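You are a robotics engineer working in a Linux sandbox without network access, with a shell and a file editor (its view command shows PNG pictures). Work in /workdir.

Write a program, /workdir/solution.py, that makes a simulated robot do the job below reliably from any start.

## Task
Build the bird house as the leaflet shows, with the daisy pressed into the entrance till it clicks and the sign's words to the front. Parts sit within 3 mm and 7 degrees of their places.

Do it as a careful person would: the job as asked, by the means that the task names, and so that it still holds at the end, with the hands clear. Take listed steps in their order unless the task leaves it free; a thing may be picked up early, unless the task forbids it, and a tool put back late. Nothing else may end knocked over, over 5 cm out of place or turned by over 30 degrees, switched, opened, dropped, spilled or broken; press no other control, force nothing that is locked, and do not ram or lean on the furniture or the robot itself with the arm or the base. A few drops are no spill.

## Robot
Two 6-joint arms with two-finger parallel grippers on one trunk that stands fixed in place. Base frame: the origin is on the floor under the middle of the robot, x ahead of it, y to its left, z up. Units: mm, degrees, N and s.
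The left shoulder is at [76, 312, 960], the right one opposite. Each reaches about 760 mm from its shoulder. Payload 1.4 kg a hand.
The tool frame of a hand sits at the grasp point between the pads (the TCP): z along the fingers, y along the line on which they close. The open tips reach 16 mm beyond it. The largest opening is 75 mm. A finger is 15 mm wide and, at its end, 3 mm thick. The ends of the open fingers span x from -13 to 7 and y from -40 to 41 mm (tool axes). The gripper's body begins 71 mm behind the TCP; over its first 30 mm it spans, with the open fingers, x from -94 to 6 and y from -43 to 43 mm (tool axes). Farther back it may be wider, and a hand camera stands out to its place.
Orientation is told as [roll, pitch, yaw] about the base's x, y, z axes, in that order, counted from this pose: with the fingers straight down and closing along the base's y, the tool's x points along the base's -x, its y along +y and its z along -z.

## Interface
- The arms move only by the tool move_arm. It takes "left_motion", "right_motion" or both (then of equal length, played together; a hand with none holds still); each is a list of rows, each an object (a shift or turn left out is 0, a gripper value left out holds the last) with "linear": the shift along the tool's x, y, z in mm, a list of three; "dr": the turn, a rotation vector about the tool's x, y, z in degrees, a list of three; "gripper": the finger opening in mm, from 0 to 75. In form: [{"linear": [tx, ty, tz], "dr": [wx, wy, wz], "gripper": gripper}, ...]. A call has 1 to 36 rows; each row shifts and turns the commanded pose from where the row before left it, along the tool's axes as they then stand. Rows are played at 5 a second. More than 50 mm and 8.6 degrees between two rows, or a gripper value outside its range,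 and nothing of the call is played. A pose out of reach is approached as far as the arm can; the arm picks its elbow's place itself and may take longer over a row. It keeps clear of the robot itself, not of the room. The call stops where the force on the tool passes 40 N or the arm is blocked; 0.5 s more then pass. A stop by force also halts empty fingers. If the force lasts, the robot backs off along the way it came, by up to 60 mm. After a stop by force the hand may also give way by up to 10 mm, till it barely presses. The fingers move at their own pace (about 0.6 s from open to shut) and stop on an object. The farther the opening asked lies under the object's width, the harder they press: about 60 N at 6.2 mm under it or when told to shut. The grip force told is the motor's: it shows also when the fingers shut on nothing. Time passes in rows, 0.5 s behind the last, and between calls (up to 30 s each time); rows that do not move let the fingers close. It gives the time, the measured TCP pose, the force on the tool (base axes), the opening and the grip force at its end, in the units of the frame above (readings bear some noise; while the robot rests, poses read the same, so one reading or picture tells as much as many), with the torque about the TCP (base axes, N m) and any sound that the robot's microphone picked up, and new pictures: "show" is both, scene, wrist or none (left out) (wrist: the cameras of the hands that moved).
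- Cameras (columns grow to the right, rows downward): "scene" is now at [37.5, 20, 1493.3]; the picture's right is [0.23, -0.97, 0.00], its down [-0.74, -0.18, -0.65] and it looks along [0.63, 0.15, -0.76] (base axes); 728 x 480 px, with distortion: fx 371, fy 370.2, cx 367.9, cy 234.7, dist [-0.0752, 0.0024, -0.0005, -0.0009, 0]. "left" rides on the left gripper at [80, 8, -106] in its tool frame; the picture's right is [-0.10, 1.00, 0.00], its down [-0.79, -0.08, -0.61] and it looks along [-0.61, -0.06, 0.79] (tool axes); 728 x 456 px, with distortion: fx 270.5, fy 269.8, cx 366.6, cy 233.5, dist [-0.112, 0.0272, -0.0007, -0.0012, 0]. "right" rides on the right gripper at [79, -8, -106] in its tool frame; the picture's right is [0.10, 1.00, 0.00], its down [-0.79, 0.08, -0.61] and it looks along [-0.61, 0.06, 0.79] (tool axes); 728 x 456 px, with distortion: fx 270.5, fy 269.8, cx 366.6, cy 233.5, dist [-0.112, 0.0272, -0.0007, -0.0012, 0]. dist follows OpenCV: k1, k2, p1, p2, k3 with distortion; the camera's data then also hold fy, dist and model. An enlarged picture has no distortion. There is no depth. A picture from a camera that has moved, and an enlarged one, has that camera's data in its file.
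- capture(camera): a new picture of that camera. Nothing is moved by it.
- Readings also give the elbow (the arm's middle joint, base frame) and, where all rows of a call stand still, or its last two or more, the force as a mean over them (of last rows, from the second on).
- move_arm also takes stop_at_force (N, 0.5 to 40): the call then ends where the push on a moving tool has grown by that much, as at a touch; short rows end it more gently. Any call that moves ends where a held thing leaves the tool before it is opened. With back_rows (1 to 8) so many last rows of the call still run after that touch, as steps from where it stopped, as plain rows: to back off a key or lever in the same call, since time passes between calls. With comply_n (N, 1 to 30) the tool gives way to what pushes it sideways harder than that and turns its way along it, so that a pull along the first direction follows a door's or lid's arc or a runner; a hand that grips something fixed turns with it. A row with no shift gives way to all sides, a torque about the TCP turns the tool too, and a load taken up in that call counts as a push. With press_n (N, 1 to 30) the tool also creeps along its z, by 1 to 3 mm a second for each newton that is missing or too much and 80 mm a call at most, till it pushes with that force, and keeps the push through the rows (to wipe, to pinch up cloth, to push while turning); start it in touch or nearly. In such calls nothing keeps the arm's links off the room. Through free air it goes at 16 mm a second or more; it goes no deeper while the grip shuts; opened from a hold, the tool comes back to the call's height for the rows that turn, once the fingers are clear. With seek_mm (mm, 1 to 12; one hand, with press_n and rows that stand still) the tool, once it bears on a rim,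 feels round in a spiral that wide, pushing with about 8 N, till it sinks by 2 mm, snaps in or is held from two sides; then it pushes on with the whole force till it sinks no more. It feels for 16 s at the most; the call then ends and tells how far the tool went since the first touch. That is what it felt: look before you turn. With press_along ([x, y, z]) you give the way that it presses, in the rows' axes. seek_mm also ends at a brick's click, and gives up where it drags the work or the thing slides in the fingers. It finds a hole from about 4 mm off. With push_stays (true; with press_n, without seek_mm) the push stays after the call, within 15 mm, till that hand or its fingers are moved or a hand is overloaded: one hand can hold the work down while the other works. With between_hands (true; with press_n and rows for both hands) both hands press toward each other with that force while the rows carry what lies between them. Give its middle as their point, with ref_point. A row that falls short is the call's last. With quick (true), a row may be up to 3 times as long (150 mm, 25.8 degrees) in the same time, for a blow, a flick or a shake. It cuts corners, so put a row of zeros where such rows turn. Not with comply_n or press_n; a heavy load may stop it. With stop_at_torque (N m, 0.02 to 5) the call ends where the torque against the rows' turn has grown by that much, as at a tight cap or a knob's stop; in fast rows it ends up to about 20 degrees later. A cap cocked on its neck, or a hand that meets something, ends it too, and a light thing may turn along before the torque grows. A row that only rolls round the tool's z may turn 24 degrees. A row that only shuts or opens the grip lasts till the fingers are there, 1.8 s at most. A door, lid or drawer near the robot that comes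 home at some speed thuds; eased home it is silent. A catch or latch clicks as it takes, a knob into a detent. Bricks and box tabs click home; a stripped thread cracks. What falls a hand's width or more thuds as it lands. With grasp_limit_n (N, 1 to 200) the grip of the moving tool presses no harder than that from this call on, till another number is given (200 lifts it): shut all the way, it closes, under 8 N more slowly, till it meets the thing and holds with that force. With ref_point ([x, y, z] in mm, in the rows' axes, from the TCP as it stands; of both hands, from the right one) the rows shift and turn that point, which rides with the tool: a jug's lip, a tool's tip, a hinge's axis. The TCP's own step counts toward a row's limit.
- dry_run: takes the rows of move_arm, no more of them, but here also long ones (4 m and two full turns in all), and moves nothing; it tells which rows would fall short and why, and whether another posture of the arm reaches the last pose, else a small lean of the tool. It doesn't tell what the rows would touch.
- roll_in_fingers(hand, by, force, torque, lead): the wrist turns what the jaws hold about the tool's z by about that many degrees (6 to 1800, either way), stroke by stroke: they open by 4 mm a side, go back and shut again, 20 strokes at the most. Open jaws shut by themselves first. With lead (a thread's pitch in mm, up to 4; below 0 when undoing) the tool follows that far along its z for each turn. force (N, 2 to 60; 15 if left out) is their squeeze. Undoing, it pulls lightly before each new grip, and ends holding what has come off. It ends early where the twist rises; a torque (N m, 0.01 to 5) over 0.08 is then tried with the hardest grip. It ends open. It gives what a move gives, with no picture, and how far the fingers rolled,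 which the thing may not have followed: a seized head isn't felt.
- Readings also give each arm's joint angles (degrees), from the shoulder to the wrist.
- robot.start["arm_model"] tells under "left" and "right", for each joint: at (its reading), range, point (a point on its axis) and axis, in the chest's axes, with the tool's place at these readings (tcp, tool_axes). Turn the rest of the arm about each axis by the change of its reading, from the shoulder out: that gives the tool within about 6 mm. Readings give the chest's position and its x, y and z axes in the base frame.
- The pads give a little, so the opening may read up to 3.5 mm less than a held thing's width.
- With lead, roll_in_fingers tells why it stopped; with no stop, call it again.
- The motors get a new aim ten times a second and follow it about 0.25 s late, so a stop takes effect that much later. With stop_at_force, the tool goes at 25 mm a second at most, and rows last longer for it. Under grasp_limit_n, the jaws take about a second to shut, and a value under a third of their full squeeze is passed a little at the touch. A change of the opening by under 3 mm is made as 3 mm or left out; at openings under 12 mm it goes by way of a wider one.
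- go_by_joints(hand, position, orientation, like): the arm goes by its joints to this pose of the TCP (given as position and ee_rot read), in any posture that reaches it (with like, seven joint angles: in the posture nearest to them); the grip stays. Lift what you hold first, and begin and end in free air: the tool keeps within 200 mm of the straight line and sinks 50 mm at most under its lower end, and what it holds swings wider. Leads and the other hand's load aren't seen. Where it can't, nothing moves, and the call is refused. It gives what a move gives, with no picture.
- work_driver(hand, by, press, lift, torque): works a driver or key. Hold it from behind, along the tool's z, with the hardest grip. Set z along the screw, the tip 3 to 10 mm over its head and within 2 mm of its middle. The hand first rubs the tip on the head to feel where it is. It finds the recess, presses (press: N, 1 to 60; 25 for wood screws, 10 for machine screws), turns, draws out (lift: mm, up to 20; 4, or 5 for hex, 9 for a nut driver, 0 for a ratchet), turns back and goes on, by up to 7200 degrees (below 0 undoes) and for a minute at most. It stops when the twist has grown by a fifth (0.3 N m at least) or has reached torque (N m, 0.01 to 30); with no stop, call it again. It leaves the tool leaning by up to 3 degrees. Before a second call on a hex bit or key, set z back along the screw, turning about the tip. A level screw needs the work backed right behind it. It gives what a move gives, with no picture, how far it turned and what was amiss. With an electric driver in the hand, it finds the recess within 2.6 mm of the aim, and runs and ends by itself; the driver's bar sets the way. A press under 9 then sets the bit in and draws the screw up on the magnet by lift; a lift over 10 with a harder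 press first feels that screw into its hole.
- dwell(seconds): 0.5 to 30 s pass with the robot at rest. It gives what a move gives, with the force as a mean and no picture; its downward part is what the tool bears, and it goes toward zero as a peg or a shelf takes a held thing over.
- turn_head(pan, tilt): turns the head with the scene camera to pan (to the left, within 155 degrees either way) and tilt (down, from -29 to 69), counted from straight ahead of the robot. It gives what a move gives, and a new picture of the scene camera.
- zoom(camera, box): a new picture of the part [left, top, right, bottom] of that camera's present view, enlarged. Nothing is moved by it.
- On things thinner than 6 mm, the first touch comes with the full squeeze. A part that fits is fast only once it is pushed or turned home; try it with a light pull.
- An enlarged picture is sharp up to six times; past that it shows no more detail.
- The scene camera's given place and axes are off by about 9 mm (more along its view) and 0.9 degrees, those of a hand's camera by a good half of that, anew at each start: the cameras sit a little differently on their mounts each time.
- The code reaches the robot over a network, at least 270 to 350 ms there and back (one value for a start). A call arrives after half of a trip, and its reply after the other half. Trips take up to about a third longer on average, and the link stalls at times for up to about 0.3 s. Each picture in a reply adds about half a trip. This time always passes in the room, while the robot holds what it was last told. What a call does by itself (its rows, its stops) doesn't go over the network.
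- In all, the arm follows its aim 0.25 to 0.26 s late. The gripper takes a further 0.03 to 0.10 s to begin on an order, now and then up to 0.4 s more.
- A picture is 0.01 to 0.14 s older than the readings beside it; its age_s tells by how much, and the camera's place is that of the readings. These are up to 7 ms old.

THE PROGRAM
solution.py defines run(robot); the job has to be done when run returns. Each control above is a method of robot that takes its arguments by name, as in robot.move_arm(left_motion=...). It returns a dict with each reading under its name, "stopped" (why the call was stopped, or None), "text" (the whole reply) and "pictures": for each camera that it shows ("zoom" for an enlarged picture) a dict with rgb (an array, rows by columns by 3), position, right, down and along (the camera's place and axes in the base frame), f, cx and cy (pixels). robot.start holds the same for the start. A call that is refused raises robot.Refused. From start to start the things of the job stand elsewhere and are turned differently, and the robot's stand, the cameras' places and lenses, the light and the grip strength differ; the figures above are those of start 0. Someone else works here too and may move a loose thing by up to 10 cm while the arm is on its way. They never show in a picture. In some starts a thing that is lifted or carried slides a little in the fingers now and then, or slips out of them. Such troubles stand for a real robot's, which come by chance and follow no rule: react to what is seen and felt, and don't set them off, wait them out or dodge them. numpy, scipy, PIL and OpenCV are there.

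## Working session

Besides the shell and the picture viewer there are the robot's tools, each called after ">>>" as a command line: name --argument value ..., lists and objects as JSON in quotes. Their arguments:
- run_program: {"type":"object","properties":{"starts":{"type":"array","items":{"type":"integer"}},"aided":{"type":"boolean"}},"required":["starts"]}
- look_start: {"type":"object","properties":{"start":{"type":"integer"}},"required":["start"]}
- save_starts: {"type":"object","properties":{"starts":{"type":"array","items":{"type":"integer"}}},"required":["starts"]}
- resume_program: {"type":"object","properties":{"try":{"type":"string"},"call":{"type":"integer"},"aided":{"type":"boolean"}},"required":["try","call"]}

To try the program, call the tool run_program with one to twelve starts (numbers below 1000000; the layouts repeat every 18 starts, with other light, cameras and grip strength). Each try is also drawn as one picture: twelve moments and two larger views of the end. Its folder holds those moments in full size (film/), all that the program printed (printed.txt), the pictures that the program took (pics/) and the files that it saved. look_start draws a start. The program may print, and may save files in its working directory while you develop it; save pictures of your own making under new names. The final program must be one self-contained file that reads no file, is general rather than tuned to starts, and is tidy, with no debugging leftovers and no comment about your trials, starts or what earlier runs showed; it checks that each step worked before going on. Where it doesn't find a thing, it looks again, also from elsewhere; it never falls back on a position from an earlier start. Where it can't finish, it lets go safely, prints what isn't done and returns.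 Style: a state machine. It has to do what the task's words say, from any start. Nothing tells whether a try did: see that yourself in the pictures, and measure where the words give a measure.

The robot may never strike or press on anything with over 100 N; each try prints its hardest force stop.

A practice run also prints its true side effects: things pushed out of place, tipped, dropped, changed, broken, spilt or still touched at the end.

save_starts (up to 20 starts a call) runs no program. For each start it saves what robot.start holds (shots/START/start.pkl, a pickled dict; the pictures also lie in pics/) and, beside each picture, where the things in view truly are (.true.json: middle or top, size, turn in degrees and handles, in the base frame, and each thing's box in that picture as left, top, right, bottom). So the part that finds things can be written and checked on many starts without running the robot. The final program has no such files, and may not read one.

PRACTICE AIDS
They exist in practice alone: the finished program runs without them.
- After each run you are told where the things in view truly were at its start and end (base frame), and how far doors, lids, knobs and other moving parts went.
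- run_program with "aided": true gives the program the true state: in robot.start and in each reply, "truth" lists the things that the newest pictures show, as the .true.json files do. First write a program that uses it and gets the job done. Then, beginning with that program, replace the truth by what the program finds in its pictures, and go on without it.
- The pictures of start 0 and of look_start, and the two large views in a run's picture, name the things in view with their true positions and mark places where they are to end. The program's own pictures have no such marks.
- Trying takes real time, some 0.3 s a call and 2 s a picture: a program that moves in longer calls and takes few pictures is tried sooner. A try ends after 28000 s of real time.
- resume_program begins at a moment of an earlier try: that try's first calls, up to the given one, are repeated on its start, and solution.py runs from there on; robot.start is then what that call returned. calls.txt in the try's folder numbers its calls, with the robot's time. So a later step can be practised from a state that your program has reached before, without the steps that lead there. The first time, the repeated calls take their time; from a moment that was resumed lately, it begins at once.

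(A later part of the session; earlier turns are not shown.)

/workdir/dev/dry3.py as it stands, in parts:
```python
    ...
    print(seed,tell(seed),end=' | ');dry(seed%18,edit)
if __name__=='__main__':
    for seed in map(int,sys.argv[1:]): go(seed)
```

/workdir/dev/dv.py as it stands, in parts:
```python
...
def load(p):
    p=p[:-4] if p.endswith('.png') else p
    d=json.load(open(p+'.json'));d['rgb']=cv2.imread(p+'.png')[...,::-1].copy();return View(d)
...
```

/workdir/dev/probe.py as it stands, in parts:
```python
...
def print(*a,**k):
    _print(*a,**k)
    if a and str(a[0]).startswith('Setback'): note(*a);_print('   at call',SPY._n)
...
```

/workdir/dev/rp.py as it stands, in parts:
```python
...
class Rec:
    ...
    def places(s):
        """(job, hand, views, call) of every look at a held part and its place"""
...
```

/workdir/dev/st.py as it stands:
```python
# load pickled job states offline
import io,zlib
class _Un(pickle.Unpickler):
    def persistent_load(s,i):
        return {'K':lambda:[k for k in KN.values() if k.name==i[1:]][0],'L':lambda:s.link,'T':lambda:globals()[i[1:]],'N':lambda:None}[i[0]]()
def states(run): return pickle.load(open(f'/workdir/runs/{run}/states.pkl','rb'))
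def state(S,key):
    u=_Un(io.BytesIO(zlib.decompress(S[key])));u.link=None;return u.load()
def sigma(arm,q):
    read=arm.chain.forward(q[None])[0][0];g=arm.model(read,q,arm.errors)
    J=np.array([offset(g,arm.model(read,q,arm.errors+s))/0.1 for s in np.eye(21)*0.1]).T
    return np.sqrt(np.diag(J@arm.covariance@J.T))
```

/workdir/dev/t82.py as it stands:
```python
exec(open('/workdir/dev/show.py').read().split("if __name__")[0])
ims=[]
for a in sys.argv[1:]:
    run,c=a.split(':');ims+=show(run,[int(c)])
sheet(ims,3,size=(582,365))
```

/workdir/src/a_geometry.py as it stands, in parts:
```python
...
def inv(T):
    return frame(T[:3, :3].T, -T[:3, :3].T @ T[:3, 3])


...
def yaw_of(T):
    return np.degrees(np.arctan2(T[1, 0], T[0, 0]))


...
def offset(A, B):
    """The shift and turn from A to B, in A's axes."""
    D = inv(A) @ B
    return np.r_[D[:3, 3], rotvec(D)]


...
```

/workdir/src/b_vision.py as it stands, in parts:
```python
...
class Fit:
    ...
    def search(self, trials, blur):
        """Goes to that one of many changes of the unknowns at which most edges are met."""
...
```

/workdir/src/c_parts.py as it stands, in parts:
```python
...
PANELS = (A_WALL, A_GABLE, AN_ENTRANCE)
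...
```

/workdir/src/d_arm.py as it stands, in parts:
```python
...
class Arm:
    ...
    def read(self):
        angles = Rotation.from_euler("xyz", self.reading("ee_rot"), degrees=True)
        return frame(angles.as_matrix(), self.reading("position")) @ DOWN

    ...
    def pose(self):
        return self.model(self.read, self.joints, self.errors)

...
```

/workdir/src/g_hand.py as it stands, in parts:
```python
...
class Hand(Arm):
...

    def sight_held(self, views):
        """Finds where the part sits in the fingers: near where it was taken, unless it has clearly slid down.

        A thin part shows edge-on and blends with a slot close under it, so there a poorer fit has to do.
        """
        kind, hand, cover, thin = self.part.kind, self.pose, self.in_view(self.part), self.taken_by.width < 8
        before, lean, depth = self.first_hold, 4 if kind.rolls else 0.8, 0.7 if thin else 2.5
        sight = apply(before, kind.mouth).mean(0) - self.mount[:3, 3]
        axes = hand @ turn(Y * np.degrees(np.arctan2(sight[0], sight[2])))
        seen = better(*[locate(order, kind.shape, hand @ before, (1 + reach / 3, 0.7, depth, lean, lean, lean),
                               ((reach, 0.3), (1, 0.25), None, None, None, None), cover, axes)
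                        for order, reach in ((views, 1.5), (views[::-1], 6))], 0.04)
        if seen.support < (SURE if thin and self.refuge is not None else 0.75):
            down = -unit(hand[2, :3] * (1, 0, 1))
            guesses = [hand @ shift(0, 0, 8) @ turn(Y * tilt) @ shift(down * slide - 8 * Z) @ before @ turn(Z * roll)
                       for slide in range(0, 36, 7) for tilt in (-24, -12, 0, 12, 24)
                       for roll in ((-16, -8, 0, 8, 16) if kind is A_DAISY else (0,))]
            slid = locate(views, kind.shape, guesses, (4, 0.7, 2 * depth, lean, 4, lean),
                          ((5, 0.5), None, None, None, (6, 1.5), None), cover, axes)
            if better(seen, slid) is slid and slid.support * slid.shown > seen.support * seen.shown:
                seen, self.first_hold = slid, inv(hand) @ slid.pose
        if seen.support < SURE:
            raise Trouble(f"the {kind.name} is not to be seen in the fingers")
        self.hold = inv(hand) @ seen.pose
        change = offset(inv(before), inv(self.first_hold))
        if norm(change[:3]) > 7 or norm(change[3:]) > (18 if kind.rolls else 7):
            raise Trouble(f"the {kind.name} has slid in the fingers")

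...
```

```bash
cd /workdir && awk '$1>=440' runs/047_start242/vision.txt | grep -v "sup=0.[012]" | cut -c1-150 | head -90; python dev/t82.py 047_start242:445 047_start242:451 047_start242:456 047_start242:475 047_start242:476 047_start242:481
```

```text
441 plain gable sup=0.43 n=62 d=[-1.16  1.68  0.63  0.35  0.47 -0.09] at=[537.5  35.8 903.7] yaw=89.4 up=1.00
441 plain gable sup=0.45 n=63 d=[-1.08  1.96  0.56  0.34  0.46 -0.07] at=[537.2  35.9 903.7] yaw=89.4 up=1.00
441 plain gable sup=0.72 n=63 d=[ 1.11  8.34  0.76  2.85 -0.49  0.22] at=[530.8  38.1 903.8] yaw=89.7 up=1.00
441 house sup=0.66 n=172 d=[ 3.12  0.84  0.79 -0.23 -0.32  1.02] at=[475.4  33.7 766.8] yaw=-89.2 up=1.00
441 house sup=0.66 n=172 d=[ 3.13  0.87  0.76 -0.23 -0.31  1.03] at=[475.5  33.7 766.8] yaw=-89.2 up=1.00
441 post sup=0.72 n=74 d=[-0.05  0.09 -0.07 -0.26  0.03 -0.55] at=[539.4  76.8 765.7] yaw=0.4 up=1.00
441 post sup=0.79 n=112 d=[-0.05  0.05 -0.16  0.13  0.17 -1.22] at=[540.   -7.1 766.1] yaw=-0.1 up=1.00
445 plain gable sup=0.75 n=64 d=[-0.    0.12 -0.01  0.08 -0.01  0.17] at=[539.1  35.3 870.7] yaw=90.8 up=1.00
445 plain gable sup=0.76 n=64 d=[-0.    0.12 -0.02  0.08 -0.01  0.17] at=[539.1  35.3 870.7] yaw=90.8 up=1.00
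445 plain gable sup=0.76 n=64 d=[-0.01  0.25  0.    0.28 -0.01  0.17] at=[539.   35.3 870.7] yaw=90.8 up=1.00
445 house sup=0.72 n=221 d=[ 0.11 -0.24  0.16 -0.12  0.03 -0.08] at=[474.1  34.6 766.8] yaw=-89.6 up=1.00
445 house sup=0.71 n=221 d=[ 0.12 -0.26  0.17 -0.13  0.03 -0.07] at=[474.1  34.6 766.8] yaw=-89.6 up=1.00
445 post sup=0.72 n=106 d=[-0.03  0.06 -0.12  0.06  0.05 -0.72] at=[538.4  77.3 765.6] yaw=-0.8 up=1.00
445 post sup=0.77 n=113 d=[ 0.04  0.06 -0.02  0.12 -0.01  0.12] at=[538.4  -6.6 765.8] yaw=-0.4 up=1.00
451 plain gable sup=0.72 n=64 d=[-0.02  0.12  0.03  0.07 -0.01  0.16] at=[538.9  36.9 870. ] yaw=90.5 up=1.00
451 plain gable sup=0.72 n=64 d=[-0.02  0.13  0.03  0.08 -0.01  0.16] at=[538.8  36.9 870. ] yaw=90.5 up=1.00
451 plain gable sup=0.73 n=64 d=[-0.02  0.19  0.05  0.19 -0.01  0.16] at=[538.8  36.9 870. ] yaw=90.5 up=1.00
451 house sup=0.73 n=217 d=[-0.49  0.35 -0.38  0.01 -0.07 -0.11] at=[474.4  35.1 766.4] yaw=-89.7 up=1.00
451 house sup=0.73 n=217 d=[-0.49  0.37 -0.4   0.01 -0.07 -0.11] at=[474.5  35.1 766.4] yaw=-89.7 up=1.00
451 post sup=0.71 n=106 d=[-0.    0.07 -0.07  0.02  0.04 -0.1 ] at=[538.8  77.7 765.1] yaw=-1.0 up=1.00
451 post sup=0.80 n=113 d=[ 0.04  0.02 -0.03  0.05 -0.    0.15] at=[538.7  -6.3 765.4] yaw=-0.4 up=1.00
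456 plain gable sup=0.74 n=64 d=[-0.    0.11  0.02  0.05 -0.03  0.11] at=[538.2  37.3 869.9] yaw=90.0 up=1.00
456 plain gable sup=0.74 n=64 d=[-0.    0.12  0.02  0.06 -0.03  0.11] at=[538.2  37.3 869.9] yaw=90.0 up=1.00
456 plain gable sup=0.73 n=64 d=[-0.01  0.19  0.05  0.17 -0.03  0.1 ] at=[538.1  37.3 869.9] yaw=89.9 up=1.00
456 house sup=0.75 n=218 d=[-0.27  0.84  0.31  0.08 -0.06  0.07] at=[475.3  35.4 766.7] yaw=-89.7 up=1.00
456 house sup=0.76 n=218 d=[-0.27  0.84  0.3   0.08 -0.06  0.07] at=[475.3  35.4 766.7] yaw=-89.7 up=1.00
456 post sup=0.74 n=105 d=[ 0.01  0.08 -0.03  0.03  0.02 -0.01] at=[539.6  78.1 765.4] yaw=-0.9 up=1.00
456 post sup=0.80 n=110 d=[ 0.05  0.02 -0.    0.06 -0.04  0.12] at=[539.6  -5.9 765.9] yaw=-0.2 up=1.00
476 house sup=0.31 n=370 d=[ 1.12  0.51 -0.19 -0.06  0.21 -0.8 ] at=[475.1  35.7 765.8] yaw=-91.0 up=1.00
476 house sup=0.40 n=441 d=[ 9.86 -1.89  1.96  0.04  0.38  0.8 ] at=[472.7  27.  768. ] yaw=-89.4 up=1.00
476 house sup=0.43 n=173 d=[ 6.14 -2.74  1.85 -0.51 -0.12  1.62] at=[452.2  30.7 767.9] yaw=-88.6 up=1.00
476 house sup=0.42 n=170 d=[-2.1   1.19  1.72  0.4   0.44 -0.16] at=[453.4  32.8 765.3] yaw=-88.7 up=1.00
476 house sup=0.39 n=351 d=[-0.23  0.85  0.13 -0.12  0.05 -0.35] at=[453.1  31.  768. ] yaw=-88.9 up=1.00
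476 plain gable sup=0.51 n=83 d=[-0.03 -0.08  0.38  1.29  0.99  1.3 ] at=[538.7  36.6 766.4] yaw=91.1 up=1.00
480 plate sup=0.97 n=158 d=[ 0.    0.01 -0.03  0.    0.   -0.  ] at=[474.6  36.8 766. ] yaw=-90.2 up=1.00
480 left sup=0.82 n=413 d=[-0.02 -0.    0.03  0.    0.    0.03] at=[545.7 362.5 756. ] yaw=-86.0 up=1.00
480 right sup=0.75 n=162 d=[-0.05 -0.07  0.01  0.   -0.   -0.04] at=[ 552.1 -239.9  756. ] yaw=-89.9 up=1.00
482 bird sup=0.30 n=137 d=[ 3.88 -3.51 -0.19  0.07 -0.02 -1.76] at=[ 633.3 -336.3  767.8] yaw=178.3 up=1.00
483 bird sup=0.49 n=73 d=[ 1.09  4.81  0.01 -0.02  0.01  0.53] at=[486.9 -19.3 777.5] yaw=0.5 up=1.00
483 bird sup=0.63 n=75 d=[ 0.5   2.48  0.01  0.02  0.   -9.24] at=[487.4 -16.8 777.5] yaw=-8.7 up=1.00
483 bird sup=0.50 n=74 d=[ 1.11  6.88  0.43  2.48 -0.45 -2.64] at=[486.9 -17.2 777.9] yaw=-2.6 up=1.00
483 bird sup=0.73 n=71 d=[-5.8   9.84 -0.09  1.42  0.18  5.2 ] at=[482.8 -15.9 777.4] yaw=-9.8 up=1.00
483 bird sup=0.53 n=72 d=[ 0.78  3.26 -0.69  1.51 -0.15  0.01] at=[491.3 -12.8 777.6] yaw=-0.4 up=0.96
483 bird sup=0.73 n=71 d=[-0.17  0.09  0.07  0.68  0.19  0.4 ] at=[482.5 -15.8 777.6] yaw=-9.4 up=1.00
483 bird sup=0.69 n=76 d=[0.39 1.77 0.27 3.58 1.11 2.67] at=[486.1 -14.9 777.2] yaw=170.6 up=0.93
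484 bird sup=0.59 n=82 d=[-0.91  2.39 -0.02  0.04 -0.01  4.9 ] at=[590.9 -19.  761.5] yaw=-10.1 up=1.00
484 bird sup=0.54 n=82 d=[-0.04  0.14 -0.    0.03 -0.01 -0.74] at=[590.9 -18.8 761.5] yaw=-10.8 up=1.00
484 bird sup=0.64 n=78 d=[-0.53  2.96 -0.27  2.71 -0.75  5.82] at=[591.5 -18.5 761.2] yaw=-9.2 up=1.00
484 bird sup=0.90 n=57 d=[ -0.99 -13.48   0.    -2.47   0.04   0.91] at=[589.3 -10.9 761.5] yaw=-179.1 up=1.00
484 bird sup=0.60 n=79 d=[-0.05  0.46  0.15  2.52 -0.89  0.72] at=[591.  -18.5 761.7] yaw=-9.4 up=1.00
484 bird sup=0.84 n=60 d=[ 0.08 -0.5   0.14 -1.21  0.55 -0.4 ] at=[589.2 -10.5 761.7] yaw=-179.5 up=1.00
484 bird sup=0.53 n=85 d=[-2.97 -8.44  1.8  -2.39 -1.29 -8.48] at=[596.5 -17.9 761. ] yaw=-10.0 up=0.93
485 post sup=0.75 n=131 d=[-0.32  0.45  0.12 -4.84  0.26 -0.26] at=[454.8  -5.5 766.1] yaw=179.5 up=1.00
485 post sup=0.33 n=85 d=[-0.01  0.45  0.01 -0.26  0.12 -1.1 ] at=[538.6  -4.6 765.2] yaw=-1.8 up=1.00
485 post sup=0.45 n=108 d=[ 0.23 -0.7   0.18  6.08  4.14 -1.19] at=[538.7  -6.1 766.2] yaw=-1.2 up=0.99
486 post sup=0.46 n=95 d=[ 2.3  -2.55 -3.08  0.4   0.03 -0.99] at=[536.6  -7.7 773.5] yaw=-91.2 up=0.98
492 post sup=0.31 n=126 d=[ 1.96 -0.03  2.35  0.02 -8.    0.  ] at=[ 250.9 -552.2  760. ] yaw=-158.0 up=-0.00
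492 post sup=0.31 n=126 d=[-0.    0.06 -3.59 -0.01  0.   -0.  ] at=[ 252.2 -555.5  760.1] yaw=-158.0 up=-0.00
492 post sup=0.32 n=126 d=[ 2.05 -0.06  1.68  0.99 -7.99  0.11] at=[ 251.1 -552.9  759.9] yaw=-158.0 up=-0.02
492 post sup=0.32 n=129 d=[ 8.24 -0.27 11.49 -0.02 -3.31 -0.1 ] at=[ 176.4 -498.4  759.7] yaw=116.7 up=0.00
492 post sup=0.31 n=125 d=[ 0.33 -0.15  2.6   0.67 -0.25  3.57] at=[ 247.4 -543.7  760.7] yaw=-158.0 up=0.15
492 post sup=0.31 n=125 d=[ 0.31  0.92 -2.82 -0.14 -0.31  3.53] at=[ 250.8 -552.2  760.8] yaw=-158.0 up=0.16
492 post sup=0.32 n=130 d=[-0.7   0.16 -3.06 -0.29  0.63 -5.14] at=[ 215.5 -464.6  759.9] yaw=22.1 up=0.23
494 post sup=0.33 n=63 d=[-0.02  0.24  0.03 -0.39  0.1   1.89] at=[539.3  79.2 765.2] yaw=0.4 up=1.00
494 post sup=0.39 n=76 d=[-0.18  0.32 -0.08 -1.04 -1.52  0.27] at=[538.6  78.9 765.9] yaw=0.1 up=1.00
495 post sup=0.37 n=72 d=[-0.52  0.04  0.    0.03  0.63 -2.93] at=[538.8  79.1 766. ] yaw=-93.1 up=1.00
495 post sup=0.44 n=80 d=[-2.12 -0.64 -0.66  0.67  1.9   8.96] at=[538.3  80.7 776.2] yaw=-81.0 up=0.98
501 post sup=0.31 n=126 d=[ 2.2  -0.04  0.75 -0.01 -8.   -0.01] at=[ 252.2 -555.5  760. ] yaw=-158.0 up=0.00
501 post sup=0.30 n=126 d=[ 0.   -0.02  0.04 -0.01 -0.   -0.01] at=[ 252.2 -555.5  760. ] yaw=-158.0 up=0.00
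501 post sup=0.31 n=126 d=[ 2.24 -0.63  0.41 -0.12 -8.   -0.07] at=[ 252.3 -555.8  759.4] yaw=-158.0 up=0.00
501 post sup=0.31 n=126 d=[ 2.16 -0.23  1.05 -0.26 -8.   -0.05] at=[ 252.1 -555.2  759.8] yaw=-158.0 up=0.00
501 post sup=0.31 n=126 d=[ 0.   -0.36  0.16 -0.31 -0.   -0.02] at=[ 252.1 -555.4  759.6] yaw=-158.0 up=0.01
501 post sup=0.31 n=126 d=[ 0.   -0.38  0.06 -0.33 -0.   -0.03] at=[ 252.2 -555.4  759.6] yaw=-158.0 up=0.01
501 post sup=0.32 n=130 d=[-0.49  1.07 -0.51  0.9   0.35 -1.61] at=[ 215.5 -464.7  760.6] yaw=22.1 up=0.37
503 post sup=0.35 n=120 d=[-0.11  0.44 -0.02  0.05  0.01  0.4 ] at=[455.   79.6 765.5] yaw=-0.0 up=1.00
503 post sup=0.89 n=132 d=[ 0.48  0.67  0.17 -4.53 -0.22  0.29] at=[455.2  79.6 766.2] yaw=0.1 up=1.00
503 side wall sup=0.34 n=21 d=[ 0.33 -0.    0.09  0.01  0.69  0.15] at=[496.8  -5.2 765.7] yaw=-0.0 up=1.00
504 side wall sup=0.32 n=19 d=[0.02 0.11 0.01 0.24 0.03 0.4 ] at=[496.5  -5.1 766. ] yaw=0.2 up=1.00
504 side wall sup=0.61 n=44 d=[-0.09 -6.3  -0.13  0.52  0.25  4.92] at=[496.3 -11.5 865.9] yaw=4.7 up=1.00
504 side wall sup=0.38 n=18 d=[ 0.07  0.15  0.03  0.26  0.09 -0.09] at=[496.8  79.  765.9] yaw=-0.3 up=1.00
504 plain gable sup=0.56 n=43 d=[-0.56 -0.18  0.07  0.1  -0.37  1.02] at=[538.9  36.  766.5] yaw=92.1 up=1.00
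```

View /workdir/dev/v.png

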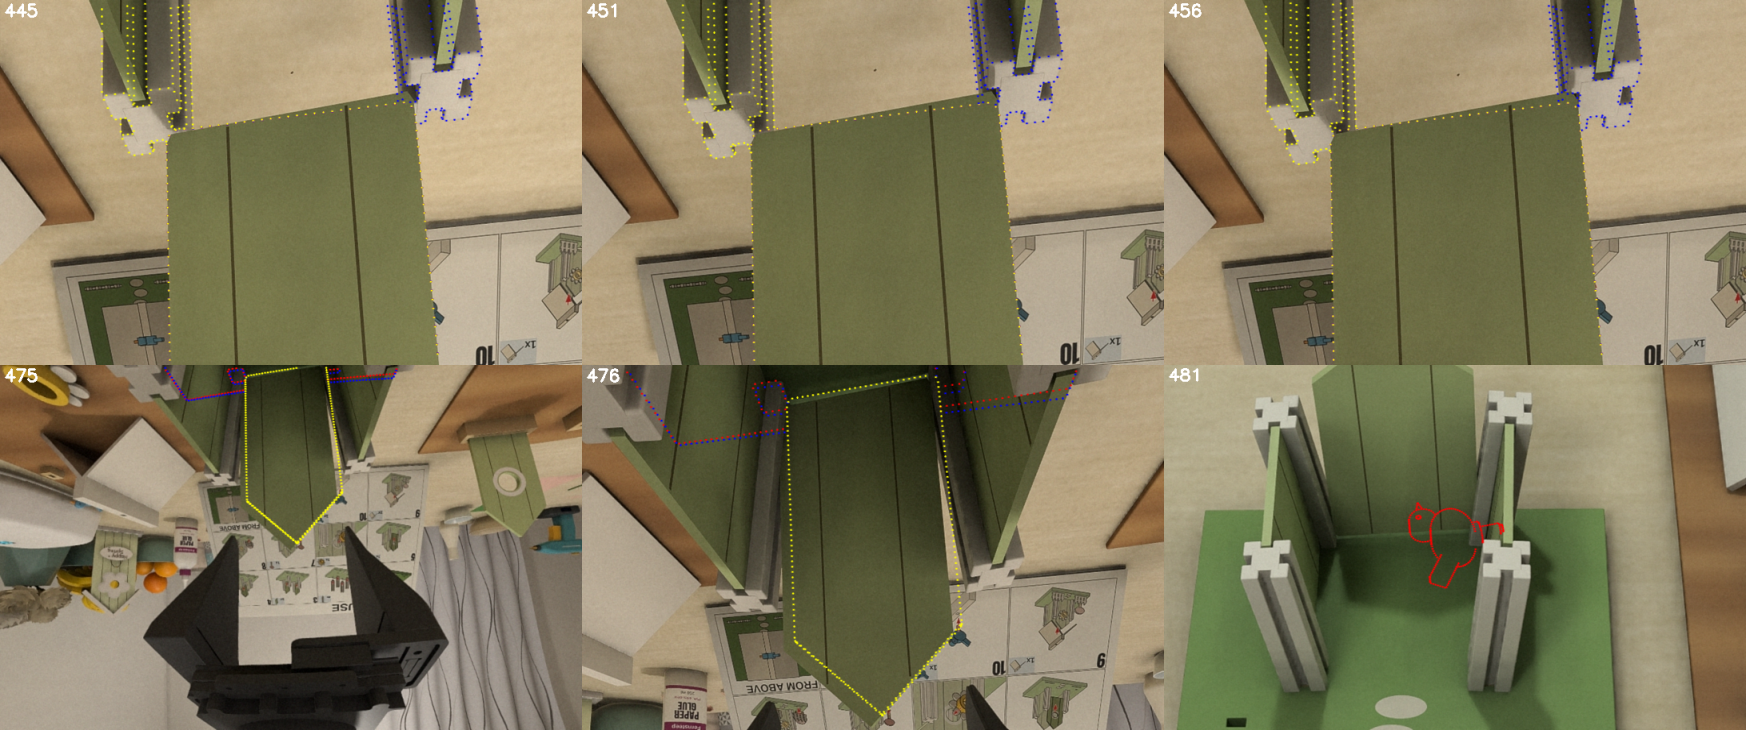

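```bash
cd /workdir && awk '$1>=402 && $1<=430' runs/047_start242/vision.txt | grep -v "post\|side wall\|bird"| cut -c1-150; python dev/t82.py 047_start242:407 047_start242:410 047_start242:425 047_start242:428 047_start242:429 047_start242:441
```

```text
403 plate sup=0.99 n=162 d=[-0.   -0.   -0.04 -0.    0.    0.  ] at=[474.6  36.8 766. ] yaw=-90.2 up=1.00
403 left sup=0.78 n=410 d=[-0.04 -0.4   0.03  0.    0.    0.1 ] at=[545.7 362.5 756. ] yaw=-86.0 up=1.00
403 right sup=0.75 n=162 d=[ 0.02  0.07  0.02  0.   -0.    0.06] at=[ 552.1 -240.   756. ] yaw=-89.9 up=1.00
406 left sup=0.65 n=86 d=[-1.92 -1.05 -2.89 -0.19  0.48  0.03] at=[544.6 364.3 753.1] yaw=-86.0 up=1.00
406 left sup=0.56 n=86 d=[-1.95 -1.2  -2.66 -0.2   0.41  0.  ] at=[544.4 364.4 753.3] yaw=-86.0 up=1.00
407 plain gable sup=0.20 n=49 d=[-0.03 -0.03 -0.42 -0.05  0.14 -1.04] at=[642.5 435.7 753.1] yaw=92.6 up=1.00
407 plain gable sup=0.35 n=48 d=[-0.56  2.92 -1.03 -0.22  0.02  0.66] at=[639.6 435.  752.5] yaw=94.3 up=1.00
407 plain gable sup=0.41 n=48 d=[-3.01  1.74  0.06  0.38 -0.54 -0.32] at=[640.9 432.7 747.6] yaw=93.3 up=1.00
409 left sup=0.44 n=28 d=[-2.6  -0.77 -0.53 -0.13  0.12 -0.13] at=[544.8 365.  755.5] yaw=-86.1 up=1.00
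409 left sup=0.43 n=29 d=[-1.61 -0.85 -0.43 -0.12  0.1  -0.12] at=[544.8 364.1 755.6] yaw=-86.1 up=1.00
409 left sup=0.63 n=22 d=[-2.    6.37  1.62  1.39  0.13 -0.31] at=[532.4 364.9 766. ] yaw=-86.3 up=1.00
409 left sup=0.63 n=22 d=[-0.09  0.03 -0.14  0.07 -0.05 -0.03] at=[532.4 365.  765.9] yaw=-86.4 up=1.00
409 left sup=0.63 n=22 d=[-0.    0.03 -0.06  0.01 -0.02 -0.02] at=[532.4 365.  765.8] yaw=-86.4 up=1.00
410 plain gable sup=0.23 n=48 d=[ 0.4  -0.08 -0.03 -0.04 -0.2   0.52] at=[632.9 435.7 767.6] yaw=93.8 up=1.00
410 plain gable sup=0.29 n=48 d=[-0.31 -2.4  -0.1   0.08 -0.31  0.54] at=[635.2 435.1 767.5] yaw=93.8 up=1.00
410 plain gable sup=0.60 n=45 d=[ 1.64  3.06 -3.34  0.89 -0.59  0.49] at=[629.7 436.8 758.2] yaw=93.7 up=1.00
424 plate sup=0.99 n=162 d=[ 0.   -0.   -0.04 -0.    0.    0.  ] at=[474.6  36.8 766. ] yaw=-90.2 up=1.00
424 left sup=0.78 n=410 d=[ 0.03 -0.04  0.02  0.    0.    0.  ] at=[545.7 362.5 756. ] yaw=-86.0 up=1.00
424 right sup=0.75 n=162 d=[-0.03  0.03  0.02  0.   -0.   -0.  ] at=[ 552.1 -240.   756. ] yaw=-89.9 up=1.00
425 plain gable sup=0.48 n=58 d=[ 0.61 -3.4  -0.2  -0.07  0.03 -3.51] at=[640.  433.3 755.8] yaw=-89.9 up=1.00
428 left sup=0.55 n=91 d=[-0.92  0.98 -2.37 -0.23  0.14 -0.44] at=[546.6 363.5 753.6] yaw=-86.5 up=1.00
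428 left sup=0.55 n=91 d=[-0.91  1.01 -2.41 -0.23  0.14 -0.43] at=[546.7 363.5 753.6] yaw=-86.5 up=1.00
428 left sup=0.70 n=85 d=[ 0.12  2.24 -4.05 -0.09  0.61  0.01] at=[548.  362.5 752. ] yaw=-86.0 up=1.00
428 left sup=0.71 n=85 d=[-0.    0.06 -0.12  0.03 -0.01 -0.01] at=[548.  362.5 751.8] yaw=-86.0 up=1.00
428 left sup=0.70 n=85 d=[-0.01  0.01 -0.01  0.01  0.   -0.01] at=[548.  362.5 751.8] yaw=-86.0 up=1.00
429 plain gable sup=0.52 n=49 d=[-0.82  0.5   0.51  0.43  0.79  0.06] at=[641.5 432.6 753. ] yaw=90.2 up=1.00
429 plain gable sup=0.54 n=49 d=[ 2.15  1.43  0.93  0.11 -0.41  0.75] at=[640.6 435.6 753.4] yaw=90.8 up=1.00
429 plain gable sup=0.50 n=49 d=[ 1.81  2.52 -4.21  0.39 -0.22 -0.02] at=[639.5 435.3 754.3] yaw=90.1 up=1.00
```

View /workdir/dev/v.png

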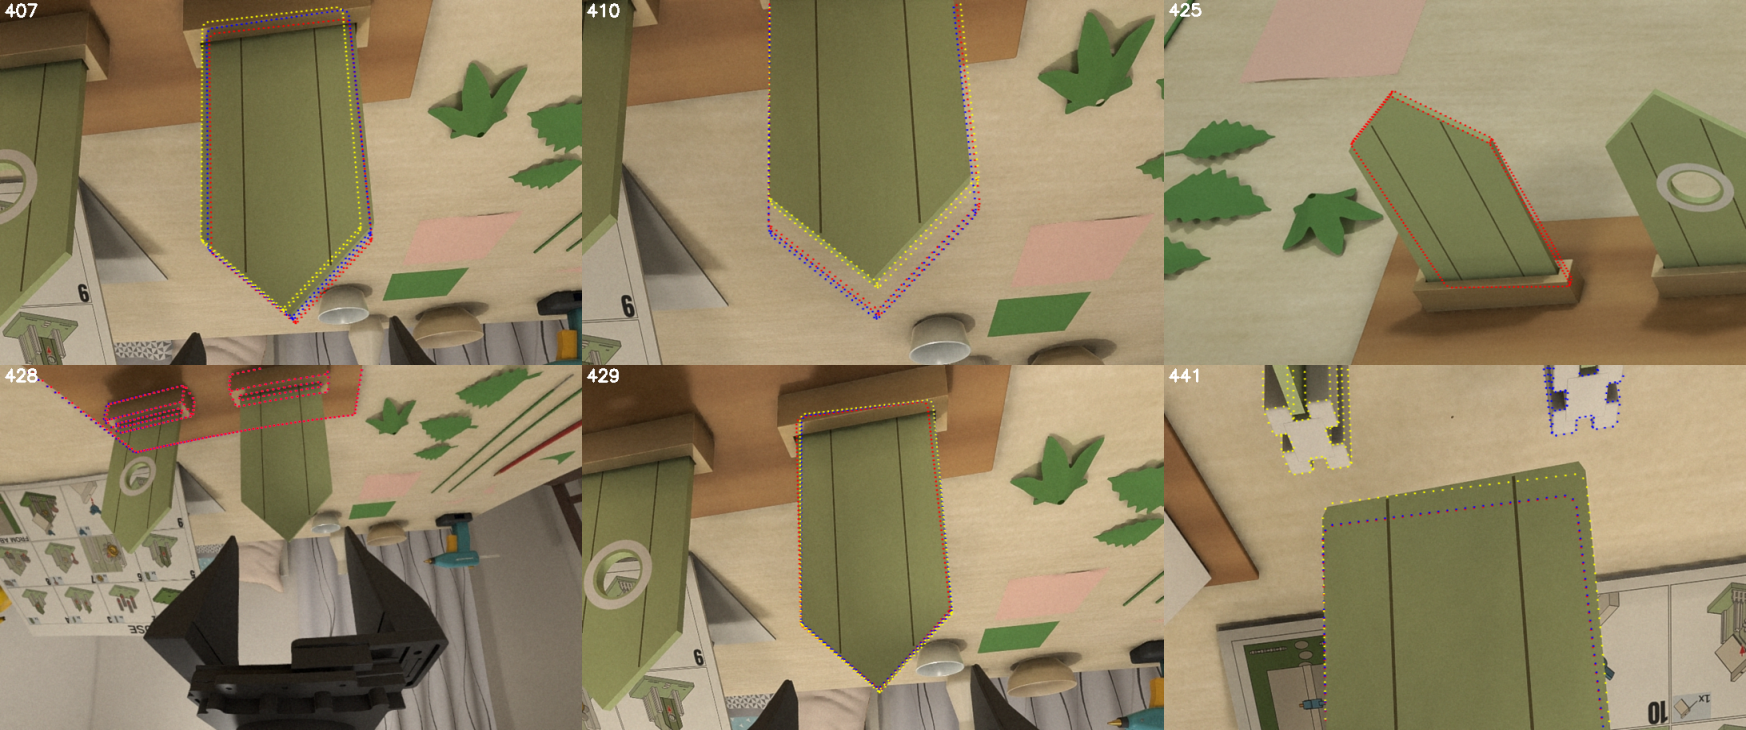

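```bash
cd /workdir && cat > dev/t93.py <<'E'
exec(open('/workdir/dev/rp.py').read())
import os
out=[]
for d in sorted(glob.glob('/workdir/runs/03[6-9]*')+glob.glob('/workdir/runs/04[2-4]*')):
    run=d.split('/')[-1]
    if not os.path.exists(d+'/states.pkl'): continue
    S,PL=states(run);keys=[k for k in S if k[1]!='held'];L=pickle.load(open(d+'/log.pkl','rb'))
    for k,key in enumerate(keys[:-1]):
        if key[1]=='pick' and keys[k+1][1]=='steady':
            try: a=state(S,key)
            except Exception as e: break
            if a.part.kind not in PANELS or a.part.pose[2,2]<.9: continue
            e=[e for e in L if key[0]<e[0]<=keys[k+1][0] and e[1]==a.part.kind.name];P=max(e[-3:],key=lambda e:e[5])
            w=lambda T:(yaw_of(T)-yaw_of(a.scene.bases['left'])+90)%180-90
            ins=[q for q in keys[k+1:] if q[1] in('release','recover')][0]
            hs=[e[5] for e in L if keys[k+1][0]<e[0]<=ins[0] and e[1]==a.part.kind.name]
            out.append((abs(w(P[4])),f'{run} {key[0]} {a.part.kind.name} head yaw {w(a.part.pose):.1f} hand yaw {w(P[4]):.1f} sup {P[5]:.2f} held sup {max(hs):.2f}',max(hs),P[5],w(a.part.pose)))
out.sort(reverse=True);print(len(out),np.percentile([o[0] for o in out],[50,90,99]))
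for o in out[:10]: print(o[1])
print();
for o in sorted(out,key=lambda o:o[2])[:10]: print(o[1])
print();
for o in sorted(out,key=lambda o:o[3])[:6]: print(o[1])
E
python dev/t93.py
```

```text
283 [0.14 0.67 1.67]
044_start245 1008 side wall head yaw 86.6 hand yaw 86.0 sup 0.67 held sup 0.78
038_start148 381 plain gable head yaw -0.1 hand yaw 1.9 sup 0.70 held sup 0.80
042_start214 331 plain gable head yaw -0.1 hand yaw 1.8 sup 0.68 held sup 0.90
039_start157 340 plain gable head yaw -0.1 hand yaw 1.7 sup 0.77 held sup 0.82
043_start232 376 plain gable head yaw -0.1 hand yaw 1.5 sup 0.80 held sup 0.94
042_start220 319 plain gable head yaw -0.1 hand yaw 1.5 sup 0.73 held sup 0.79
042_start212 376 plain gable head yaw -0.2 hand yaw 1.5 sup 0.71 held sup 0.85
038_start147 347 plain gable head yaw -0.1 hand yaw 1.5 sup 0.69 held sup 0.84
039_start155 353 plain gable head yaw -0.1 hand yaw 1.4 sup 0.72 held sup 0.91
039_start160 322 plain gable head yaw -0.1 hand yaw 1.4 sup 0.75 held sup 0.92

042_start222 411 entrance gable head yaw -0.1 hand yaw 0.2 sup 0.88 held sup 0.76
042_start219 402 entrance gable head yaw -0.1 hand yaw 0.0 sup 0.86 held sup 0.77
044_start245 1008 side wall head yaw 86.6 hand yaw 86.0 sup 0.67 held sup 0.78
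043_start227 438 entrance gable head yaw 0.0 hand yaw 0.3 sup 0.91 held sup 0.78
044_start242 344 side wall head yaw 0.1 hand yaw 0.0 sup 0.97 held sup 0.79
042_start220 319 plain gable head yaw -0.1 hand yaw 1.5 sup 0.73 held sup 0.79
036_start129 408 entrance gable head yaw -0.1 hand yaw -0.0 sup 0.87 held sup 0.79
043_start230 341 entrance gable head yaw -0.1 hand yaw 0.0 sup 0.88 held sup 0.79
038_start148 381 plain gable head yaw -0.1 hand yaw 1.9 sup 0.70 held sup 0.80
039_start155 419 entrance gable head yaw 0.4 hand yaw 0.1 sup 0.80 held sup 0.80

043_start234 323 plain gable head yaw -0.1 hand yaw 0.5 sup 0.65 held sup 0.85
042_start219 353 plain gable head yaw -0.1 hand yaw 0.8 sup 0.66 held sup 0.90
042_start221 326 plain gable head yaw -0.2 hand yaw -0.0 sup 0.67 held sup 0.97
044_start239 338 plain gable head yaw -0.1 hand yaw 0.3 sup 0.67 held sup 0.83
038_start154 325 plain gable head yaw -0.1 hand yaw 0.7 sup 0.67 held sup 0.93
036_start133 318 plain gable head yaw -0.2 hand yaw 0.0 sup 0.67 held sup 0.92
```

```bash
cd /workdir && cat > dev/t94.py <<'E'
exec(open('/workdir/dev/rp.py').read())
import inspect,textwrap
src=open('/workdir/src/g_hand.py').read()
def variant(name,*pairs):
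    m=re.search(r'    def '+name+r'\(.*?\n\n    (def|#)',src,re.S).group(0);m=textwrap.dedent(m[:m.rindex('\n\n')])
    for a,b in pairs: assert a in m,a;m=m.replace(a,b)
    d={};exec(m,globals(),d);return d[name]
_l=locate;LAST=[]
def locate(*a,**k): r=_l(*a,**k);LAST.append(r);return r
if __name__=='__main__':
  V={'now':variant('sight_held'),'lean2':variant('sight_held',('(4, 0.7, 2 * depth, lean, 4, lean)','(4, 0.7, 2 * depth, max(lean,2), 4, max(lean,2))'),('0.75):','0.87):')),
   'near2':variant('sight_held',('4 if kind.rolls else 0.8','4 if kind.rolls else 2'))}
  for run,lo,hi in [('047_start242',438,457),('038_start148',381,420),('039_start157',340,380),('042_start220',319,360),('042_start212',376,410),('038_start147',347,420),('042_start222',411,440),('042_start219',402,440)]:
    R=Rec(run)
    for j,h,views,n in R.places():
        if lo<n<hi and h.part.kind in PANELS:
            fh=h.first_hold;s=f'{run} {n} {h.part.kind.name[:5]}'
            for name,f in V.items():
                h.first_hold=fh;LAST.clear()
                try: f(h,views)
                except Trouble as t: s+=' T'
                s+=f' | {name} {max(x.support for x in LAST):.2f} {offset(inv(h.taken_by.hand),h.hold).round(1)}'
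            h.first_hold=fh;print(s,flush=True)
E
python dev/t94.py
```

```text
047_start242 441 plain | now 0.72 [ 1.1  8.8  1.5  2.9 -0.5  0.2] | lean2 0.74 [ 1.1  8.8  1.6  2.8 -0.5  0.7] | near2 0.74 [ 1.1  8.6  1.4  2.6 -0.5  0.6]
047_start242 445 plain | now 0.76 [ 1.1  8.9  1.5  2.9 -0.5  0.4] | lean2 0.76 [ 1.1  8.9  1.5  2.9 -0.5  0.4] | near2 0.78 [ 1.   9.   1.5  3.  -0.5  0.9]
047_start242 451 plain | now 0.73 [ 1.1  8.9  1.5  2.9 -0.5  0.4] | lean2 0.77 [ 1.1  8.9  1.5  2.9 -0.5  0.4] | near2 0.79 [ 0.9  9.3  1.5  3.1 -0.5  1.4]
047_start242 456 plain | now 0.74 [ 1.1  8.9  1.5  2.9 -0.5  0.3] | lean2 0.74 [ 1.1  8.9  1.5  2.9 -0.5  0.3] | near2 0.75 [ 1.   9.2  1.6  3.1 -0.5  1. ]
038_start148 397 plain | now 0.80 [-1.   0.2 -0.2  0.   0.4 -0.4] | lean2 0.94 [-0.8 -0.3 -0.2 -0.4  0.4 -1.7] | near2 0.94 [-0.8 -0.2 -0.2 -0.3  0.4 -1.7]
038_start148 401 plain | now 0.80 [-1.   0.1 -0.2  0.1  0.4 -0.3] | lean2 0.93 [-0.8 -0.3 -0.2 -0.4  0.3 -1.7] | near2 0.93 [-0.8 -0.3 -0.2 -0.3  0.3 -1.7]
038_start148 405 plain | now 0.79 [-1.   0.1 -0.2 -0.   0.4 -0.3] | lean2 0.88 [-1.   0.1 -0.2 -0.   0.4 -0.3] | near2 0.88 [-0.8 -0.2 -0.2 -0.3  0.3 -1.7]
039_start157 353 plain | now 0.78 [-0.7 -0.6 -0.2 -0.2  0.3 -0.3] | lean2 0.90 [-0.5 -1.  -0.2 -0.5  0.2 -1.5] | near2 0.90 [-0.5 -1.  -0.2 -0.5  0.2 -1.5]
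039_start157 357 plain | now 0.82 [-0.7 -0.6 -0.2 -0.2  0.2 -0.3] | lean2 0.92 [-0.7 -0.6 -0.2 -0.2  0.2 -0.3] | near2 0.92 [-0.5 -1.  -0.2 -0.6  0.2 -1.4]
039_start157 361 plain | now 0.82 [-0.8 -0.  -0.2  0.1  0.3  0.4] | lean2 0.86 [-0.8 -0.  -0.2  0.1  0.3  0.4] | near2 0.85 [-0.9 -0.  -0.2  0.1  0.3  0.6]
039_start157 365 plain | now 0.78 [-0.7 -0.6 -0.2 -0.2  0.3 -0.2] | lean2 0.90 [-0.5 -1.  -0.2 -0.5  0.2 -1.4] | near2 0.90 [-0.5 -1.  -0.2 -0.5  0.2 -1.4]
039_start157 370 plain | now 0.80 [-0.7 -0.6 -0.2 -0.2  0.2 -0.3] | lean2 0.90 [-0.5 -1.  -0.1 -0.5  0.2 -1.4] | near2 0.90 [-0.5 -1.  -0.1 -0.5  0.2 -1.4]
039_start157 375 plain | now 0.81 [-0.6 -0.6 -0.2 -0.2  0.2 -0.3] | lean2 0.91 [-0.4 -1.  -0.2 -0.5  0.1 -1.4] | near2 0.91 [-0.5 -1.  -0.2 -0.5  0.2 -1.4]
042_start220 336 plain | now 0.79 [-0.2  0.1 -0.2  0.1 -0.  -0.3] | lean2 0.94 [ 0.1 -0.5 -0.2 -0.4 -0.1 -1.8] | near2 0.95 [ 0.1 -0.5 -0.1 -0.3 -0.1 -1.8]
042_start220 340 plain | now 0.79 [-0.2 -0.  -0.2 -0.  -0.  -0.3] | lean2 0.92 [ 0.  -0.5 -0.2 -0.4 -0.1 -1.7] | near2 0.93 [ 0.  -0.5 -0.1 -0.4 -0.1 -1.7]
042_start220 345 plain | now 0.79 [-0.2  0.1 -0.1  0.  -0.  -0.2] | lean2 0.90 [ 0.1 -0.5 -0.2 -0.4 -0.1 -1.8] | near2 0.91 [ 0.1 -0.5 -0.1 -0.3 -0.1 -1.8]
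042_start220 350 plain | now 0.78 [-0.2 -0.  -0.2  0.  -0.  -0.3] | lean2 0.93 [ 0.1 -0.5 -0.2 -0.4 -0.1 -1.7] | near2 0.93 [ 0.1 -0.5 -0.2 -0.4 -0.1 -1.7]
042_start212 391 plain | now 0.80 [ 0.5  1.3  1.2 -0.  -0.4 -0.4] | lean2 0.95 [ 0.8  0.9  1.1 -0.4 -0.5 -1.6] | near2 0.95 [ 0.8  1.   1.2 -0.3 -0.5 -1.6]
042_start212 395 plain | now 0.82 [ 0.5  1.3  1.2 -0.  -0.4 -0.4] | lean2 0.94 [ 0.8  0.9  1.1 -0.4 -0.5 -1.6] | near2 0.95 [ 0.8  1.   1.2 -0.3 -0.5 -1.6]
042_start212 399 plain | now 0.85 [ 0.6  1.3  1.2 -0.  -0.4 -0.5] | lean2 0.96 [ 0.8  1.   1.2 -0.4 -0.5 -1.6] | near2 0.96 [ 0.8  1.1  1.2 -0.2 -0.5 -1.6]
042_start212 404 plain | now 0.84 [ 0.5  1.3  1.2 -0.  -0.4 -0.5] | lean2 0.93 [ 0.5  1.3  1.2 -0.  -0.4 -0.5] | near2 0.94 [ 0.7  1.   1.1 -0.3 -0.5 -1.6]
042_start212 408 plain | now 0.83 [ 0.5  1.3  1.2 -0.  -0.4 -0.5] | lean2 0.94 [ 0.7  1.   1.1 -0.5 -0.5 -1.6] | near2 0.95 [ 0.7  1.   1.1 -0.3 -0.5 -1.6]
038_start147 364 plain | now 0.80 [ 0.1 -0.  -1.  -0.2 -0.2 -0.1] | lean2 0.90 [ 0.1 -0.  -1.  -0.2 -0.2 -0.1] | near2 0.90 [ 0.3 -0.4 -0.9 -0.5 -0.3 -1.5]
038_start147 368 plain | now 0.84 [ 0.1  0.1 -1.  -0.2 -0.2 -0.1] | lean2 0.94 [ 0.1  0.1 -1.  -0.2 -0.2 -0.1] | near2 0.94 [ 0.4 -0.4 -0.8 -0.5 -0.3 -1.5]
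038_start147 372 plain | now 0.80 [ 0.1 -0.1 -0.9 -0.3 -0.2 -0.3] | lean2 0.91 [ 0.4 -0.5 -0.9 -0.8 -0.3 -1.6] | near2 0.90 [ 0.4 -0.4 -0.8 -0.5 -0.3 -1.6]
038_start147 377 plain | now 0.82 [ 0.1 -0.2 -0.9 -0.3 -0.2 -0.4] | lean2 0.93 [ 0.3 -0.6 -0.9 -0.9 -0.3 -1.5] | near2 0.93 [ 0.3 -0.5 -0.9 -0.6 -0.3 -1.5]
038_start147 381 plain | now 0.81 [ 0.1 -0.2 -0.9 -0.3 -0.2 -0.3] | lean2 0.90 [ 0.4 -0.6 -0.9 -0.8 -0.3 -1.5] | near2 0.90 [ 0.4 -0.6 -0.9 -0.6 -0.3 -1.5]
038_start147 386 plain | now 0.81 [ 0.1 -0.2 -0.9 -0.3 -0.2 -0.2] | lean2 0.93 [ 0.3 -0.6 -0.9 -0.9 -0.3 -1.5] | near2 0.93 [ 0.3 -0.6 -0.9 -0.6 -0.3 -1.5]
038_start147 390 plain | now 0.82 [ 0.2 -0.3 -0.9 -0.3 -0.2 -0.4] | lean2 0.92 [ 0.3 -0.7 -0.9 -0.9 -0.3 -1.5] | near2 0.92 [ 0.3 -0.6 -0.9 -0.6 -0.3 -1.5]
038_start147 395 plain | now 0.82 [ 0.1 -0.2 -1.  -0.3 -0.2 -0.3] | lean2 0.93 [ 0.3 -0.7 -0.9 -0.8 -0.3 -1.5] | near2 0.94 [ 0.3 -0.6 -0.9 -0.6 -0.3 -1.5]
038_start147 399 plain | now 0.82 [ 0.1 -0.3 -0.9 -0.4 -0.2 -0.3] | lean2 0.94 [ 0.3 -0.7 -0.9 -0.9 -0.3 -1.5] | near2 0.93 [ 0.3 -0.6 -0.9 -0.7 -0.3 -1.5]
042_start222 428 entra | now 0.76 [ 0.3 -0.3  1.   0.4 -0.   0.5] | lean2 0.76 [ 0.3 -0.3  1.   0.4 -0.   0.5] | near2 0.76 [ 0.3 -0.2  1.   0.5 -0.1  0.8]
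042_start222 432 entra | now 0.76 [ 0.3 -0.3  1.   0.4 -0.   0.5] | lean2 0.76 [ 0.3 -0.3  1.   0.4 -0.   0.5] | near2 0.76 [ 0.3 -0.3  1.   0.5 -0.   0.8]
042_start222 436 entra | now 0.75 [ 0.2 -0.2  0.9  0.4  0.   0.6] | lean2 0.76 [ 0.2 -0.2  0.9  0.4  0.   0.6] | near2 0.75 [ 0.2 -0.2  0.9  0.5  0.   0.8]
042_start219 419 entra | now 0.77 [-0.1 -0.6 -0.6  0.4  0.1  0.2] | lean2 0.78 [-0.1 -0.6 -0.6  0.4  0.1  0.2] | near2 0.78 [-0.1 -0.6 -0.6  0.4  0.1  0.2]
042_start219 423 entra | now 0.75 [-0.1 -0.6 -0.7  0.4  0.1  0.2] | lean2 0.75 [-0.1 -0.6 -0.7  0.4  0.1  0.2] | near2 0.74 [-0.1 -0.6 -0.7  0.4  0.1  0.3]
042_start219 427 entra | now 0.75 [-0.1 -0.5 -0.8  0.4  0.1  0.2] | lean2 0.75 [-0.1 -0.5 -0.8  0.4  0.1  0.2] | near2 0.75 [-0.2 -0.6 -0.7  0.4  0.2  0.3]
042_start219 432 entra | now 0.76 [-0.1 -0.6 -0.7  0.4  0.1  0.2] | lean2 0.77 [-0.1 -0.6 -0.7  0.4  0.1  0.2] | near2 0.76 [-0.1 -0.6 -0.7  0.4  0.1  0.3]
```

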